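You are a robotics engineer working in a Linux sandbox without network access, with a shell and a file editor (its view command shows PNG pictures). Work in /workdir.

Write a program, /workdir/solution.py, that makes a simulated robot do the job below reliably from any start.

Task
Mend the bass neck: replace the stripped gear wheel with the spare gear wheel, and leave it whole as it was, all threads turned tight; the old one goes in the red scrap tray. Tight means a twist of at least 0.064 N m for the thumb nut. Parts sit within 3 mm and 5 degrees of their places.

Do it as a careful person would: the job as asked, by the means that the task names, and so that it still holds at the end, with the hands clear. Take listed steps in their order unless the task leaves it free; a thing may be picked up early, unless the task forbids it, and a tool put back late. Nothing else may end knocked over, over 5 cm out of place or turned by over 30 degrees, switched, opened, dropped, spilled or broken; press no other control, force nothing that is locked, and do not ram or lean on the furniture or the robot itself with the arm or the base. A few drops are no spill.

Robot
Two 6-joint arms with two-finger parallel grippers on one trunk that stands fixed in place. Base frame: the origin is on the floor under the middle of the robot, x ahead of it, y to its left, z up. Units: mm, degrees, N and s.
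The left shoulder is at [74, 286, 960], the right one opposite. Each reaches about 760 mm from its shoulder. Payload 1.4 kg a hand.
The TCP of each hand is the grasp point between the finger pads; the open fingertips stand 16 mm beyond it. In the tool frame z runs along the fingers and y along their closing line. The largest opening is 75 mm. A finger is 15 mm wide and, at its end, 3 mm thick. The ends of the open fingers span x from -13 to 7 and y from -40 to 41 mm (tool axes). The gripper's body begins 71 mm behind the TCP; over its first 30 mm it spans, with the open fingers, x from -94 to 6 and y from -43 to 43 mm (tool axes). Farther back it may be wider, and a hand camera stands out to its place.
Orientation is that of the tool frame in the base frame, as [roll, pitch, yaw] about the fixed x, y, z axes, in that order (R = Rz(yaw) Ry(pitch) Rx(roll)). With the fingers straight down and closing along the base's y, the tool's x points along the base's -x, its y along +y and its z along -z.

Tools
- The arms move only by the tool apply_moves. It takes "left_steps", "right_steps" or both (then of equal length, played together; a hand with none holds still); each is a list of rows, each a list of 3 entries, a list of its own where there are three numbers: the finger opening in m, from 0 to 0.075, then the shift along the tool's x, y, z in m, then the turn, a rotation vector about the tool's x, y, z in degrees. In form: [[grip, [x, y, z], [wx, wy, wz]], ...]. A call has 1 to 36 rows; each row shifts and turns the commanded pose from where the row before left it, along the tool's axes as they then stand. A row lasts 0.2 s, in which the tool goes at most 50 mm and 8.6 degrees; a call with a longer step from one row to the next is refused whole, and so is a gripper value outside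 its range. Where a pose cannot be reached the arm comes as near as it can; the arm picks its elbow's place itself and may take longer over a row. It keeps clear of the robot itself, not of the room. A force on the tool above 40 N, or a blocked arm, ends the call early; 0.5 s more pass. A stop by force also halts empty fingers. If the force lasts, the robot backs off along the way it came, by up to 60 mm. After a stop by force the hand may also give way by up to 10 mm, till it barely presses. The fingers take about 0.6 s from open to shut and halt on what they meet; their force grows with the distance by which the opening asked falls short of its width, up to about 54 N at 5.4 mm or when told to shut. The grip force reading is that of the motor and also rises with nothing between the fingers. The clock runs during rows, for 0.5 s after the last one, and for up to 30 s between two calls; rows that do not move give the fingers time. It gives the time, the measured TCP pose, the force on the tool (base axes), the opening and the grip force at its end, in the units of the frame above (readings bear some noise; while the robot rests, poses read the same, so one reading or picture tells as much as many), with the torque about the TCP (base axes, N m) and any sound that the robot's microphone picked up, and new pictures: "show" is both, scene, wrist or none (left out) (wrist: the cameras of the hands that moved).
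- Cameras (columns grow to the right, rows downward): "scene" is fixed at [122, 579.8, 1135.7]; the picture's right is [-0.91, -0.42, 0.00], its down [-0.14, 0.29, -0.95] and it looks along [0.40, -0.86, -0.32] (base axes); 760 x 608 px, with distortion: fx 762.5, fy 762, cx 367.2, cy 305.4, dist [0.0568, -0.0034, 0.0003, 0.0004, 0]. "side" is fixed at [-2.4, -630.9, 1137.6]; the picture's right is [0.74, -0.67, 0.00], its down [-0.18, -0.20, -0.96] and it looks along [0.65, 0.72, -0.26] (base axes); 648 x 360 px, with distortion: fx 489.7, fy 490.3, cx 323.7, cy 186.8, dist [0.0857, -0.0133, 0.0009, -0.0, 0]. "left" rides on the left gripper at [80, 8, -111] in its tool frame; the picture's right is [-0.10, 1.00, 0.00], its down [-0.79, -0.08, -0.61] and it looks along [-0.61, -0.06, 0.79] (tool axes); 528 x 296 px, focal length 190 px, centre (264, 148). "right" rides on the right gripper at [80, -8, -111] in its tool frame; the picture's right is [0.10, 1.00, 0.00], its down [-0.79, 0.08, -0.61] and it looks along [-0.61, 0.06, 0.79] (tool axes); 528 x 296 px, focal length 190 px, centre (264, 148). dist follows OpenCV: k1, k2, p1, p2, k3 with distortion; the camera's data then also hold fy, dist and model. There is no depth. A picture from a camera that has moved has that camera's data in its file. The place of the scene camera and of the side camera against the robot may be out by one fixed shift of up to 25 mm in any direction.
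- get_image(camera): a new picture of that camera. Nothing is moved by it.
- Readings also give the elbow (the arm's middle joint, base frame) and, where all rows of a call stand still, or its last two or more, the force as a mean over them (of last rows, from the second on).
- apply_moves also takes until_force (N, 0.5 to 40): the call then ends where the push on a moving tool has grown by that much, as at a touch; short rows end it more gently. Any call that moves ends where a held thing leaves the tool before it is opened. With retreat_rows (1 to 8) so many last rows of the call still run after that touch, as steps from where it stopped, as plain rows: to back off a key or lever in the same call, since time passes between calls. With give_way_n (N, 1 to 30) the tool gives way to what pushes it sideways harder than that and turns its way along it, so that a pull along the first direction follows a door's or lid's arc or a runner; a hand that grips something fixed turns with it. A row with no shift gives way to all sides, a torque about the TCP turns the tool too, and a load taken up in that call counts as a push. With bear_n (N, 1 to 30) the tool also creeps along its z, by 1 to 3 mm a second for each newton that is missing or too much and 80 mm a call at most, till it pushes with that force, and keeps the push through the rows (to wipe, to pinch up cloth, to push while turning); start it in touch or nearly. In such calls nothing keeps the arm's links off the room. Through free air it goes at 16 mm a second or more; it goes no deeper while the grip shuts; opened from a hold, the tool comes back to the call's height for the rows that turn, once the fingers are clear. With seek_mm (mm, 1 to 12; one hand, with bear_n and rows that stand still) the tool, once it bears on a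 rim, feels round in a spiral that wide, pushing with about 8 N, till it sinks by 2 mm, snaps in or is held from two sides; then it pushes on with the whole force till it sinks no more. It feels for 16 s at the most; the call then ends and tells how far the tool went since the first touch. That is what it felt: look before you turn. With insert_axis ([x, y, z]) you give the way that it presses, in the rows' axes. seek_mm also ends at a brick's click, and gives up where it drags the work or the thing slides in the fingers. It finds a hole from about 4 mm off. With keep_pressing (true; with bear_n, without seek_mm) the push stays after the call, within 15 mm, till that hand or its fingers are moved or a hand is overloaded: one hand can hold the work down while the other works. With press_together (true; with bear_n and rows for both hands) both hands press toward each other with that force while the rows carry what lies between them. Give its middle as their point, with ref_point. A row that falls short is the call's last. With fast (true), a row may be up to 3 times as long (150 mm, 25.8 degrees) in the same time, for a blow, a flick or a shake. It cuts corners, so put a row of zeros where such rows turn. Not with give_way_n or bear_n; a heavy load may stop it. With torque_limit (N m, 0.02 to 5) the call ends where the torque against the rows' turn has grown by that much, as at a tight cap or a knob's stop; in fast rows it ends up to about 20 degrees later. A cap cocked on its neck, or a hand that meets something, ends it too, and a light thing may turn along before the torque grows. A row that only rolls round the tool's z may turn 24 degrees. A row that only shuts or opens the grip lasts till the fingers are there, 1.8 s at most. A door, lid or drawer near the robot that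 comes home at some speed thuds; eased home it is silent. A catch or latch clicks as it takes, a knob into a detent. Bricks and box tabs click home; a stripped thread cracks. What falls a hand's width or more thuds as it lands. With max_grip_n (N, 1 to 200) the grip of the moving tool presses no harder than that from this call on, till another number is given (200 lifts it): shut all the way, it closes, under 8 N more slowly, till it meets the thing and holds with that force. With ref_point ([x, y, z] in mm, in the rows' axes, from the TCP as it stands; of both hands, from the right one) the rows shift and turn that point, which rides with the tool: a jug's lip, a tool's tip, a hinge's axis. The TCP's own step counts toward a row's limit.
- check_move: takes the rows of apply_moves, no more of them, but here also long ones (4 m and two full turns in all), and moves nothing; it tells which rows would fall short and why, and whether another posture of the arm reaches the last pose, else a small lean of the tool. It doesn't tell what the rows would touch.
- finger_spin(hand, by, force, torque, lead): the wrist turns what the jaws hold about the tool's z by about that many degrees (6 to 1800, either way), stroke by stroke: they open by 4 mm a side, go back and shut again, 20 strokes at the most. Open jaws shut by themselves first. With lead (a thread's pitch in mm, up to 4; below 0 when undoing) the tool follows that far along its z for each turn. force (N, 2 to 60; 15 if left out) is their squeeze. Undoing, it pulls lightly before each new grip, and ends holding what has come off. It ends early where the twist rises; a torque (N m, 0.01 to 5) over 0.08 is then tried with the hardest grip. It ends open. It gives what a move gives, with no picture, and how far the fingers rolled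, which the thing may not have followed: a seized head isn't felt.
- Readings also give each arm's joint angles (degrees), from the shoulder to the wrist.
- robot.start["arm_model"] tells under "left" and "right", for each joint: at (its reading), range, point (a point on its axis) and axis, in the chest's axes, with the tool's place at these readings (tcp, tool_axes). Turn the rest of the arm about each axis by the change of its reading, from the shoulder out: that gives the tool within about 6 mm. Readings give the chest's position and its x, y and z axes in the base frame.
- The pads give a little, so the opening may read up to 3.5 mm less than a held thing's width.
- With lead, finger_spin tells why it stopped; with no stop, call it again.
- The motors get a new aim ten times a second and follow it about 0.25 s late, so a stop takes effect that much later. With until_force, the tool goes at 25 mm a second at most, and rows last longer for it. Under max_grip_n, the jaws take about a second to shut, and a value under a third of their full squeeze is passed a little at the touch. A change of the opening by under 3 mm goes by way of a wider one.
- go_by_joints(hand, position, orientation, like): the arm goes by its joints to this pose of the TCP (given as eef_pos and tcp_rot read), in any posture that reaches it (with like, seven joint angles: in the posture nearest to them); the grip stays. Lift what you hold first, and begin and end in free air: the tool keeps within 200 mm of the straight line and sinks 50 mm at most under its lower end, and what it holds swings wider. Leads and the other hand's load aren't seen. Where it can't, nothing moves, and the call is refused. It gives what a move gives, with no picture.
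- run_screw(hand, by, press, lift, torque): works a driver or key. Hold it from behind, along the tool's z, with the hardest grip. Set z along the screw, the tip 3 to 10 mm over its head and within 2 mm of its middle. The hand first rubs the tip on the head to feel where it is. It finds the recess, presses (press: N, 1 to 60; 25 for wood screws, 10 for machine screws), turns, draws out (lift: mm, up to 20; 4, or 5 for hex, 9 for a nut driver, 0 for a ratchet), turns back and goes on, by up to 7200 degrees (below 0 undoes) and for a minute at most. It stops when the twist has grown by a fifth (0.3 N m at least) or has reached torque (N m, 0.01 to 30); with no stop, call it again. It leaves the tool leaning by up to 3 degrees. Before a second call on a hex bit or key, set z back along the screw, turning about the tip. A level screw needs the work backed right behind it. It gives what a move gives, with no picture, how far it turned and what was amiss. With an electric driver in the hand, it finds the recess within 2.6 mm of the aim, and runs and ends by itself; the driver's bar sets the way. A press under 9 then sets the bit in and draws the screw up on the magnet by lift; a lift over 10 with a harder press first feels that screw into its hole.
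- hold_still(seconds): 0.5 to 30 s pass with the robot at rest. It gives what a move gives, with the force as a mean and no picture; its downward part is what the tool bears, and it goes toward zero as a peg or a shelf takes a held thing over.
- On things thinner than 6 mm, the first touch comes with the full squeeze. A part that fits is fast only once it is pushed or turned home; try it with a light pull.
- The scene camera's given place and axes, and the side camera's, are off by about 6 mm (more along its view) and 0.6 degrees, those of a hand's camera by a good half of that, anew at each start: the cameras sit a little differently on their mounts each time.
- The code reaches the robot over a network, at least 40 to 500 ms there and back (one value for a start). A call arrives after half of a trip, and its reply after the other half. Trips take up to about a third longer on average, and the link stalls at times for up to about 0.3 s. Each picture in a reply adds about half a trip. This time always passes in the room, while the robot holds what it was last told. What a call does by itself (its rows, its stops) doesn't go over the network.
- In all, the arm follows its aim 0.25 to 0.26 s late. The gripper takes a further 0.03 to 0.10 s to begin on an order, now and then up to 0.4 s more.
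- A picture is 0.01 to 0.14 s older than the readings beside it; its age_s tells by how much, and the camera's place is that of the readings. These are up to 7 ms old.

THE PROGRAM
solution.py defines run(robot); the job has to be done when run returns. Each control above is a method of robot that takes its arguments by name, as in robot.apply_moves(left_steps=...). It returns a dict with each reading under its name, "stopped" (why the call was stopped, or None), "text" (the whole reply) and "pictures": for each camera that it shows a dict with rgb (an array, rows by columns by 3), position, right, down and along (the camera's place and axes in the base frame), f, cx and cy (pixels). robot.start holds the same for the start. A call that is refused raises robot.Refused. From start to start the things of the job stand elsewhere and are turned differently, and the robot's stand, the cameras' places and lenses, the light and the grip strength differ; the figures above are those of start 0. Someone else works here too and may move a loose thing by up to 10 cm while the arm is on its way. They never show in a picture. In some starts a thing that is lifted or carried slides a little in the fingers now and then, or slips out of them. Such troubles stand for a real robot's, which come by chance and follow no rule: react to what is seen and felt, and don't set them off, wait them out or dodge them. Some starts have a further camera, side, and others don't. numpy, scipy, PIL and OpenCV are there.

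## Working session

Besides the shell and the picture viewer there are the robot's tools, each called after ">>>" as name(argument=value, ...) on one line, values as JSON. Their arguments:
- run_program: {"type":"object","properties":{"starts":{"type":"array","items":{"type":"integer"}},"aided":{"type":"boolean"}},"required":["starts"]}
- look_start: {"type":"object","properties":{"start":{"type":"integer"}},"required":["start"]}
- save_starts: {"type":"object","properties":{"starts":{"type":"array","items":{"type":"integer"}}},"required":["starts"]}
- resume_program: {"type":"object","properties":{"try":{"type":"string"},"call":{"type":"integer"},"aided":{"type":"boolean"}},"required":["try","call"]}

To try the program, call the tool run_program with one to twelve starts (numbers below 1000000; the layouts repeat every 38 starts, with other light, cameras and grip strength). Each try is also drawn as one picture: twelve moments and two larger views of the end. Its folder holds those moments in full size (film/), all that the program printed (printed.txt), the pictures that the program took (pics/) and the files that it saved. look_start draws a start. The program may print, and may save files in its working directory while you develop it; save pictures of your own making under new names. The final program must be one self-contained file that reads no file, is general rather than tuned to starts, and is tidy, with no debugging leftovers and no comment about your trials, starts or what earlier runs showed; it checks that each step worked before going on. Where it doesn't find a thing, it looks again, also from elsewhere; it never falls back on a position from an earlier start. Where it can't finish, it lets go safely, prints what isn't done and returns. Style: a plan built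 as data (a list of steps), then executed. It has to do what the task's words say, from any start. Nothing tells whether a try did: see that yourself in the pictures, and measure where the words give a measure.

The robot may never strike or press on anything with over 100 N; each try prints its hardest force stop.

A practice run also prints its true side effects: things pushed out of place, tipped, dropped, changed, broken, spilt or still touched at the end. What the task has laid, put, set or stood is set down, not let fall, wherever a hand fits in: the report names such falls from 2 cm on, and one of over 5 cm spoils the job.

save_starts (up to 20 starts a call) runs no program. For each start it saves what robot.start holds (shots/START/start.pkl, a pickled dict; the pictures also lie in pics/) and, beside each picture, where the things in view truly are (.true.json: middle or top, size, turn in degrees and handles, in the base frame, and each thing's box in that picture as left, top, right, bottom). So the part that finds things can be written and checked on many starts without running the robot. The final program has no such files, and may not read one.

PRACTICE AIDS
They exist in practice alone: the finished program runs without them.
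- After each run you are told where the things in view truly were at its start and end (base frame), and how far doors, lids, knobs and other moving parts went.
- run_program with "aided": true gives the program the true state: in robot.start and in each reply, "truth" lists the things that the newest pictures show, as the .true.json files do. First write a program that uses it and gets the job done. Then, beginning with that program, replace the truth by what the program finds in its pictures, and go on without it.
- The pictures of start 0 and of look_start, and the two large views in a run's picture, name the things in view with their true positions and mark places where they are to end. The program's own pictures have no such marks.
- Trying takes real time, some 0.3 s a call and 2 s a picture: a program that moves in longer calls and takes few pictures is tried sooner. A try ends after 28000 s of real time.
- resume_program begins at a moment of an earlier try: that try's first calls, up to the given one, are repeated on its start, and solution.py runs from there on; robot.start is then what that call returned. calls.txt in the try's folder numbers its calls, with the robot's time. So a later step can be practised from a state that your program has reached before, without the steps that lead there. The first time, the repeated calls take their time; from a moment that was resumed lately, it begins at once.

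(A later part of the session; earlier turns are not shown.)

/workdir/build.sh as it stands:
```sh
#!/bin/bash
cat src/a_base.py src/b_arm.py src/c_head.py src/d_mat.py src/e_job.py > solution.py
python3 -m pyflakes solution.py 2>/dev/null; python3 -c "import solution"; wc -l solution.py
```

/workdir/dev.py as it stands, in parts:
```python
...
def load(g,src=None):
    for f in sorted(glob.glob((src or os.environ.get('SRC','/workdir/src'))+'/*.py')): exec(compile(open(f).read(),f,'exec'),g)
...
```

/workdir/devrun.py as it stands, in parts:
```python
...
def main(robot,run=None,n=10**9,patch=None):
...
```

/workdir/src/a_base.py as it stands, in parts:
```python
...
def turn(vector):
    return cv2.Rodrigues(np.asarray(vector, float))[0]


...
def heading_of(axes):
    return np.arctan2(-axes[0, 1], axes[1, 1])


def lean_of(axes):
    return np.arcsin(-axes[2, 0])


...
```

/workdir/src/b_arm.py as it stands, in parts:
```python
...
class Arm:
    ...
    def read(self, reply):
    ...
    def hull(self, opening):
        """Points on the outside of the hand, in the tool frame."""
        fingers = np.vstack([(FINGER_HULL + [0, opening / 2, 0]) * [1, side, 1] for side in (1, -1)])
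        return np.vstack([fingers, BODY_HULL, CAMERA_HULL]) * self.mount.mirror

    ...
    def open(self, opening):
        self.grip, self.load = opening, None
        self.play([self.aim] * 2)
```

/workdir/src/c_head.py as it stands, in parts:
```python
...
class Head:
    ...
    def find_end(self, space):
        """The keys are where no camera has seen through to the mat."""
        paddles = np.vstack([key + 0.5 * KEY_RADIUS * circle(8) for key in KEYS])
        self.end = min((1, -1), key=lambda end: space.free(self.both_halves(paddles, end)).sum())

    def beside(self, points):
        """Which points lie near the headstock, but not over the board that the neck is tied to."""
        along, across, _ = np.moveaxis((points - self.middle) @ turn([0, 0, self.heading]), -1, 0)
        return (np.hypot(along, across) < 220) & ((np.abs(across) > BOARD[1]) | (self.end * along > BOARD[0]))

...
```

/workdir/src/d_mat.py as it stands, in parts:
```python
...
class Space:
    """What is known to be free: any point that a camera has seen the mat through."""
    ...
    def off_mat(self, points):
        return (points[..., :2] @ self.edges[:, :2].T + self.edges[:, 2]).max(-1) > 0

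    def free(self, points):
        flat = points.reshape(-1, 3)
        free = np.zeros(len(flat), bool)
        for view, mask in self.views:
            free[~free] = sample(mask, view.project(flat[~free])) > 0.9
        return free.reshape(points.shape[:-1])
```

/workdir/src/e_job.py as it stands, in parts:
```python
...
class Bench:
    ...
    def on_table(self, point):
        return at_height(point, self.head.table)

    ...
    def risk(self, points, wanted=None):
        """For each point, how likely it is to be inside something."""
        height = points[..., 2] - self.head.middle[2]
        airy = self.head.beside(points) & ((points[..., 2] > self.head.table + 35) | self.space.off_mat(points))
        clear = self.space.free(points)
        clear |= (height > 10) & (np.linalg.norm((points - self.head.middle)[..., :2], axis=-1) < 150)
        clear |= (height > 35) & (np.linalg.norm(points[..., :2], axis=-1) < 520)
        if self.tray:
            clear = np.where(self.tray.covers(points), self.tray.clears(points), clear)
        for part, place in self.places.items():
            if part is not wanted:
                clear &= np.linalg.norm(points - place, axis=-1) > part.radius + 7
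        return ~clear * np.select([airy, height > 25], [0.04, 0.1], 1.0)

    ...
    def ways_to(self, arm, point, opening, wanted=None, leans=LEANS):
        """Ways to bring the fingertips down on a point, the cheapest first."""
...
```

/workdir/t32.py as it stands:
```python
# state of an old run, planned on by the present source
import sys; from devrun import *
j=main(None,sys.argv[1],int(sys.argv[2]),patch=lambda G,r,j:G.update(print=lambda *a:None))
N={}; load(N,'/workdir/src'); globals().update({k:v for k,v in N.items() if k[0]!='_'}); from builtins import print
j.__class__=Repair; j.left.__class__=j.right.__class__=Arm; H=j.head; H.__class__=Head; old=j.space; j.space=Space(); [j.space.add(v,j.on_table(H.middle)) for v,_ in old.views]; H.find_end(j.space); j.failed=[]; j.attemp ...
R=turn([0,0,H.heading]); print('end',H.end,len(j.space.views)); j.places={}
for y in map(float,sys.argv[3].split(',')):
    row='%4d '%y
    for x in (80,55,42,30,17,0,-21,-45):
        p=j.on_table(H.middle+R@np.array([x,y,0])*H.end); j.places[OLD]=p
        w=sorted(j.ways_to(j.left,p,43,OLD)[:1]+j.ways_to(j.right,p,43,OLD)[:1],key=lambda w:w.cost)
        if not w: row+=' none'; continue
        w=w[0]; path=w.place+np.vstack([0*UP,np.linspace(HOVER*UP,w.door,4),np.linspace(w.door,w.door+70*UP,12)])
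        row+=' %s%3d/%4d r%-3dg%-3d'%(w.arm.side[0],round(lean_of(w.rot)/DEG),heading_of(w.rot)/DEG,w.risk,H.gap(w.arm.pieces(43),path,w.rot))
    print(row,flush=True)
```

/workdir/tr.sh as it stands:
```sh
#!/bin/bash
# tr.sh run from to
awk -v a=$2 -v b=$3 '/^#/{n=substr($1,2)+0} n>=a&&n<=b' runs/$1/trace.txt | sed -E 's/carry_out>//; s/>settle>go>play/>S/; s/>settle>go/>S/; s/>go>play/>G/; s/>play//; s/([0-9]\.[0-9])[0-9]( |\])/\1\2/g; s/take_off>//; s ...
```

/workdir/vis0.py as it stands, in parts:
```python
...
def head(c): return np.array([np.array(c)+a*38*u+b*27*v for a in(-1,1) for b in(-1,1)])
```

```bash
cd /workdir; ./tr.sh 028_start140 125 150 150 | head -40; cat > t34.py <<'E'
import sys; from devrun import *
j=main(None,sys.argv[1],int(sys.argv[2]),patch=lambda G,r,j:G.update(print=lambda *a:None))
N={}; load(N,'/workdir/src'); globals().update({k:v for k,v in N.items() if k[0]!='_'}); from builtins import print
j.__class__=Repair; j.left.__class__=j.right.__class__=Arm; H=j.head; H.__class__=Head; old=j.space; j.space=Space(); [j.space.add(v,j.on_table(H.middle)) for v,_ in old.views]; H.find_end(j.space); j.failed=[]; j.attempt=0
R=turn([0,0,H.heading]); print('end',H.end,len(j.space.views)); j.places={}
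for x,y in [(30,85),(0,95),(55,100)]:
    p=j.on_table(H.middle+R@np.array([x,y,0])*H.end); j.places[OLD]=p
    for w in j.ways_to(j.left,p,43,OLD)[:2]+j.ways_to(j.right,p,43,OLD)[:1]:
        print(x,y,p,w.arm.side,round(lean_of(w.rot)/DEG),round(heading_of(w.rot)/DEG),'risk %.1f cost %.1f'%(w.risk,w.cost))
        margins = np.array([(6, 0, 0), (-6, 0, 0), (0, 6, 0), (0, -6, 0)])
        stops = w.place + np.array([2 * UP, w.door, w.door + 25 * UP])
        P=(w.arm.hull(43) @ w.rot.T)[:, None, None] + stops[:, None] + margins
        r=j.risk(P,OLD)
        print('  by stop',r.sum((0,2)),'by point',np.round(r.sum((1,2)),1))
E
SRC=/workdir/old/src_v4 python t34.py 028_start140 140
```

```text
#125 t447 r lift_off>over_stud>reach>S tip [0.6 -1.2 6.8] h-44 l0 op 36.5 F [-0.9 -0.3 0.4] Tz -0.0 
#126 t451 r lift_off>reach>S tip [-0.2 -0.0 -19.7] h-44 l0 op 36.5 F [-1.2 -1.2 0.5] Tz 0.0 
#127 t452 r lift_off>close tip [0.5 0.0 -18.6] h-44 l0 op 24.6 F [-0.8 -0.3 0.7] Tz -0.0 
#128 t455 r lift_off>go tip [-1.2 -0.7 10.1] h-44 l1 op 24.6 F [-0.4 0.1 -1.7] Tz 0.0 
#129 t470 r lay_aside>travel>rise>go tip [-2.0 -1.5 25.0] h-44 l1 op 24.6 F [0.5 0.6 -0.9] Tz -0.0 
#130 t478 r lay_aside>travel>S tip [-96.4 16.3 23.7] h72 l0 op 24.6 F [-1.0 -1.1 -1.5] Tz 0.0 
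#131 t482 r lay_aside>lower>S tip [-94.5 16.9 -61.8] h71 l0 op 24.6 F [-0.5 -0.3 -1.0] Tz 0.0 
#132 t484 r lay_aside>lower>go tip [-94.8 17.8 -79.4] h72 l0 op 24.6 F [-1.5 -0.3 3.6] Tz 0.0 
#133 t485 r lay_aside>lower>open tip [-94.5 18.7 -81.2] h72 l1 op 41.6 F [-0.2 -0.3 1.1] Tz -0.0 
#134 t488 r lay_aside>lower>rise>go tip [-95.6 17.1 27.4] h72 l1 op 41.6 F [-0.1 -0.2 -0.7] Tz 0.0 
== done: take off the stripped gear wheel
#136 t498 r scrap>take>pick>travel>park>go tip [-167.7 -230.5 161.2] h0 l5 op 41.6 F [-0.8 1.1 -1.6] Tz -0.0 
#137 t506 l scrap>take>pick>travel>S tip [-92.1 15.2 25.2] h-58 l20 op 42.9 F [-1.2 0.8 -0.7] Tz -0.0 
#138 t510 l scrap>take>pick>S tip [-93.4 13.7 -54.6] h-58 l20 op 42.9 F [-0.6 0.2 -0.2] Tz 0.0 
#139 t513 l scrap>take>pick>travel>rise>go tip [-92.9 15.6 27.5] h-58 l20 op 42.9 F [2.3 -2.5 -1.1] Tz 0.0 
#140 t517 l scrap>take>pick>travel>S tip [-94.5 16.5 25.8] h-58 l20 op 42.9 F [-0.2 -0.3 -1.3] Tz 0.0 
#142 t522 l scrap>take>pick>locate>views_of>close_views>travel>park>go tip [-165.4 350.2 162.8] h0 l5 op 42.9 F [0.6 0.1 -0.8] Tz 0.0 
#143 t529 r scrap>take>pick>locate>views_of>close_views>travel>S tip [-81.7 33.2 49.2] h46 l0 op 74.9 F [0.5 0.3 0.3] Tz 0.0 
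#144 t537 r scrap>take>look_round>views_of>close_views>travel>S tip [-34.6 -35.3 48.8] h35 l0 op 74.9 F [-0.5 -0.7 -0.1] Tz 0.0 
#145 t548 r scrap>take>look_round>views_of>close_views>travel>S tip [-36.0 -36.0 49.4] h105 l0 op 74.9 F [-0.5 -0.2 -0.5] Tz 0.0 
#146 t560 r scrap>take>look_round>views_of>close_views>travel>S tip [-18.1 -23.6 48.8] h-36 l0 op 74.9 F [-0.8 -0.5 -0.3] Tz -0.0 
#147 t560 r scrap>take>look_round>views_of>close_views>travel>S tip [-18.2 -23.3 49.0] h-36 l0 op 74.9 F [-0.9 0.1 0.2] Tz -0.0 
#148 t570 r scrap>take>look_round>views_of>wide_views>travel>S tip [-27.1 -59.6 91.8] h30 l0 op 74.9 F [0.1 -0.5 -1.5] Tz 0.0 
#149 t580 r scrap>take>look_round>views_of>wide_views>travel>S tip [-6.8 10.5 82.2] h100 l0 op 74.9 F [0.9 1.8 -0.1] Tz 0.0 
#150 t593 r scrap>take>look_round>views_of>wide_views>travel>S tip [14.1 -109.2 84.0] h-40 l0 op 74.9 F [-6.6 -1.5 -1.2] Tz -0.0 
end of log 141
end -1 17
30 85 [372.82 -98.24 739.52] left -30 -157 risk 77.4 cost 84.3
  by stop [4.40 19.68 17.52] by point [0.00 0.00 0.00 0.00 0.00 0.30 0.00 0.30 0.50 8.20 0.00 2.10 0.20 0.30 0.20 0.50 0.40 0.50 0.50 8.20 0.00 0.30 9.10 10.10 0.00 0.00 0.00 0.00 0.00]
30 85 [372.82 -98.24 739.52] left -25 -147 risk 82.7 cost 91.5
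  by stop [4.40 18.48 16.24] by point [0.00 0.00 0.00 0.00 0.00 2.30 0.00 0.40 0.50 8.20 0.00 0.00 0.10 2.20 0.20 0.50 0.20 0.50 0.50 6.20 0.00 0.20 9.10 8.20 0.00 0.00 0.00 0.00 0.00]
30 85 [372.82 -98.24 739.52] right 55 68 risk 130.4 cost 141.5
  by stop [12.88 12.96 12.84] by point [0.00 0.10 0.00 0.10 0.20 0.00 0.50 0.00 0.00 0.00 0.00 0.00 0.00 0.00 0.00 0.00 0.00 0.00 0.00 0.00 0.50 0.30 0.00 0.00 0.50 6.20 6.20 12.00 12.00]
0 95 [387.46 -126.27 739.52] left -30 -157 risk 56.9 cost 66.0
  by stop [5.64 23.00 17.92] by point [0.00 0.00 0.00 1.20 0.00 0.40 0.00 0.40 0.50 8.20 2.10 2.20 0.30 0.30 0.30 0.50 0.50 0.50 0.50 8.20 0.10 0.30 8.20 12.00 0.00 0.00 0.00 0.00 0.00]
0 95 [387.46 -126.27 739.52] left -25 -157 risk 76.7 cost 85.2
  by stop [3.72 16.00 15.88] by point [0.00 0.00 0.00 0.20 0.00 0.40 0.10 0.40 0.50 4.30 0.00 0.20 0.30 0.30 0.20 0.50 0.40 0.50 0.50 8.20 0.00 0.30 8.20 10.10 0.00 0.00 0.00 0.00 0.00]
0 95 [387.46 -126.27 739.52] right 55 23 risk 86.0 cost 96.9
  by stop [20.88 18.76 18.72] by point [0.00 0.00 0.00 0.00 0.00 0.00 0.00 0.00 0.00 0.00 0.00 0.00 2.20 0.00 0.50 0.00 0.50 0.20 0.00 0.00 0.40 0.50 0.00 0.00 6.20 12.00 12.00 12.00 12.00]
55 100 [344.41 -91.68 739.52] left -15 -139 risk 30.0 cost 36.7
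  by stop [6.40 15.52 8.12] by point [0.00 0.00 0.00 0.20 0.00 0.50 0.00 0.50 0.50 9.10 0.00 0.00 0.00 0.30 0.10 0.50 0.20 0.50 0.50 4.30 0.00 0.00 8.40 4.60 0.00 0.00 0.00 0.00 0.00]
55 100 [344.41 -91.68 739.52] left -15 -149 risk 38.0 cost 43.2
  by stop [8.40 19.52 10.08] by point [0.00 0.00 0.00 0.00 0.00 0.50 0.00 0.50 0.50 9.10 0.00 2.10 0.10 0.30 0.20 0.50 0.20 0.50 0.50 8.20 0.00 0.10 8.40 6.50 0.00 0.00 0.00 0.00 0.00]
55 100 [344.41 -91.68 739.52] right -30 131 risk 35.0 cost 41.8
  by stop [4.56 2.32 2.16] by point [0.00 0.00 0.00 0.00 0.20 0.00 0.30 0.30 0.00 0.00 0.00 0.00 0.00 0.00 0.00 0.00 0.00 0.00 0.00 2.00 0.20 0.00 6.00 0.00 0.00 0.00 0.00 0.00 0.00]
```

```bash
cd /workdir; ls shots | head -50 | tr '\n' ' '; cat > t35.py <<'E'
import json,glob,numpy as np
rows={}
for s in range(38):
    things={}
    for f in glob.glob(f'shots/{s}/**/*.true.json',recursive=True):
        d=json.load(open(f))
        for t in (d if isinstance(d,list) else d.get('things',d)):
            things[t['name']]=t
    if s==0:
        for t in things.values(): print(t)
    for n,t in things.items(): rows.setdefault(n,[]).append(t)
for n,ts in rows.items():
    k='middle' if 'middle' in ts[0] else 'top'
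    P=np.array([t.get('middle',t.get('top')) for t in ts]); print(n,len(ts),k,P.min(0),P.max(0),ts[0].get('size'))
E
python t35.py
```

```text
0 1 10 11 12 13 14 15 16 17 18 19 2 20 21 22 23 24 25 26 27 28 29 3 30 31 32 33 34 35 36 37 4 5 6 7 8 9 {'name': 'brass gear wheel', 'centre': [443.0, -23.0, 805.0], 'size': [26.0, 26.0, 8.0], 'yaw': 135.0, 'tilt': 0, 'foot_top_z': [801.0, 809.0], 'box': [233, 157, 246, 168]}
{'name': 'nylon thrust washer', 'centre': [443.0, -23.0, 812.0], 'size': [16.0, 16.0, 5.0], 'yaw': 135.0, 'tilt': 0, 'foot_top_z': [809.0, 814.0]}
{'name': 'spare gear wheel', 'centre': [309.0, 65.0, 744.0], 'size': [26.0, 26.0, 8.0], 'yaw': -153.0, 'tilt': 0, 'foot_top_z': [740.0, 748.0], 'box': [268, 74, 282, 90]}
{'name': 'thumb nut', 'centre': [443.0, -23.0, 818.0], 'size': [18.0, 18.0, 8.0], 'yaw': 135.0, 'tilt': 0, 'foot_top_z': [814.0, 822.0], 'box': [233, 163, 243, 172]}
{'name': 'stripped gear wheel', 'centre': [404.0, -61.0, 805.0], 'size': [26.0, 26.0, 8.0], 'yaw': 135.0, 'tilt': 0, 'foot_top_z': [801.0, 809.0]}
{'name': 'red scrap tray', 'top': [530.0, 123.0, 744.0], 'size': [100.0, 70.0], 'yaw': -56.0}
{'name': 'red pole magnet', 'centre': [339.0, 144.0, 752.0], 'size': [10.0, 10.0, 19.0], 'yaw': -45.0, 'tilt': 0, 'foot_top_z': [743.0, 762.0], 'box': [316, 92, 323, 100]}
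{'name': 'blue pole magnet', 'centre': [371.0, 113.0, 752.0], 'size': [10.0, 10.0, 19.0], 'yaw': -45.0, 'tilt': 0, 'foot_top_z': [743.0, 762.0], 'box': [300, 109, 306, 116]}Traceback (most recent call last):
  File "/workdir/t35.py", line 14, in <module>
    P=np.array([t.get('middle',t.get('top')) for t in ts]); print(n,len(ts),k,P.min(0),P.max(0),ts[0].get('size'))
                                                                              ~~~~~^^^
    return umr_minimum(a, axis, None, out, keepdims, initial, where)
TypeError: '<=' not supported between instances of 'NoneType' and 'NoneType'
```

View /workdir/start0/pics/000_scene.png

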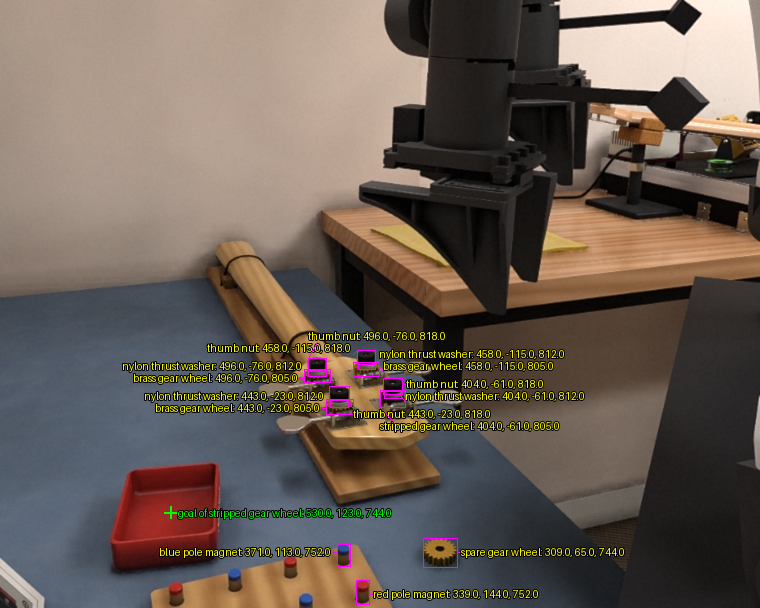

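```bash
cd /workdir; python - <<'E'
p='src/e_job.py'; s=open(p).read()
old=s[s.index("        height = points[..., 2] - self.head.middle[2]\n        airy"):s.index("        if self.tray:\n            clear = np.where")]
new='''        height = points[..., 2] - self.head.middle[2]
        to_head = np.linalg.norm((points - self.head.middle)[..., :2], axis=-1)
        airy = self.head.beside(points) & (points[..., 2] > self.head.table + 35) & (to_head < 220)
        airy |= self.space.off_mat(points) & (to_head < 320)
        clear = self.space.free(points) | ((height > 10) & (to_head < 150))
        clear |= (height > 35) & (np.linalg.norm(points[..., :2], axis=-1) < 520)
'''
s=s.replace(old,new); open(p,'w').write(s)
p='src/c_head.py'; s=open(p).read()
s=s.replace('''        """Which points lie near the headstock, but not over the board that the neck is tied to."""''','''        """Which points are not over the board that the neck is tied to."""''')
s=s.replace("return (np.hypot(along, across) < 220) & ((np.abs(across) > BOARD[1]) | (self.end * along > BOARD[0]))","return (np.abs(across) > BOARD[1]) | (self.end * along > BOARD[0])")
open(p,'w').write(s)
E
SRC=/workdir/old/src_v4 python t32.py 028_start140 140 70,85,100,115,-70,-85,-100
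```

```text
end of log 141
end -1 17
  70  l-30/-155 r8  g6   l-30/-155 r72 g-2  l-30/-145 r96 g-4  l-30/-155 r136g-9  l-30/-155 r164g-13 l-30/-154 r138g-9  r-30/ -78 r80 g-1  r-25/ -81 r21 g9  
  85  r-25/ 135 r2  g6   l-30/-157 r6  g9   l-30/-147 r7  g7   l-30/-156 r43 g1   l-30/-156 r77 g-2  l-30/-156 r76 g-2  r-30/ -79 r9  g8   r-15/ -82 r6  g11 
 100  r  0/ 145 r2  g7   l-15/-139 r5  g10  l-15/-148 r6  g6   l-30/-158 r11 g12  l-30/-158 r11 g8   r 55/  22 r4  g7   r-25/ -70 r12 g8   r  0/ -83 r5  g12 
 115  l 10/-141 r3  g9   l 10/-130 r5  g6   l 10/-100 r3  g7   l  0/-150 r7  g8   l-15/-159 r10 g6   r 45/  21 r6  g9   r-25/ -61 r7  g9   r  0/ -64 r10 g15 
 -70  l-30/  71 r11 g7   l-30/  71 r68 g-2  l-30/  70 r106g-6  l-30/  70 r141g-11 l-30/  70 r170g-14 l 55/ -99 r213g-18 r 20/  46 r281g-28 r 20/ -46 r247g-17
 -85  l-15/  73 r0  g6   l-30/  72 r2  g9   l-30/  72 r13 g4   l-30/  72 r47 g0   l-30/  72 r86 g-4  l 55/ -98 r131g-10 l 55/ -98 r175g-15 r 20/ -25 r195g-15
-100  l  0/  65 r0  g9   l-15/  64 r0  g9   l-25/  74 r1  g11  l-25/  74 r0  g6   l-30/  73 r2  g5   l 55/ -96 r45 g0   l 55/ -97 r80 g-4  r 20/  -5 r118g-7 
```

```bash
cd /workdir; cat build.sh; cat stub.py; ./build.sh; rm -rf old/src_v5; cp -r src old/src_v5; cp solution.py cand_v5.py; cp stub.py solution.py
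```

```text
#!/bin/bash
cat src/a_base.py src/b_arm.py src/c_head.py src/d_mat.py src/e_job.py > solution.py
python3 -m pyflakes solution.py 2>/dev/null; python3 -c "import solution"; wc -l solution.py
import sys; sys.path.insert(0,'/workdir')
from devrun import *
def run(robot): main(robot)
1643 solution.py
```

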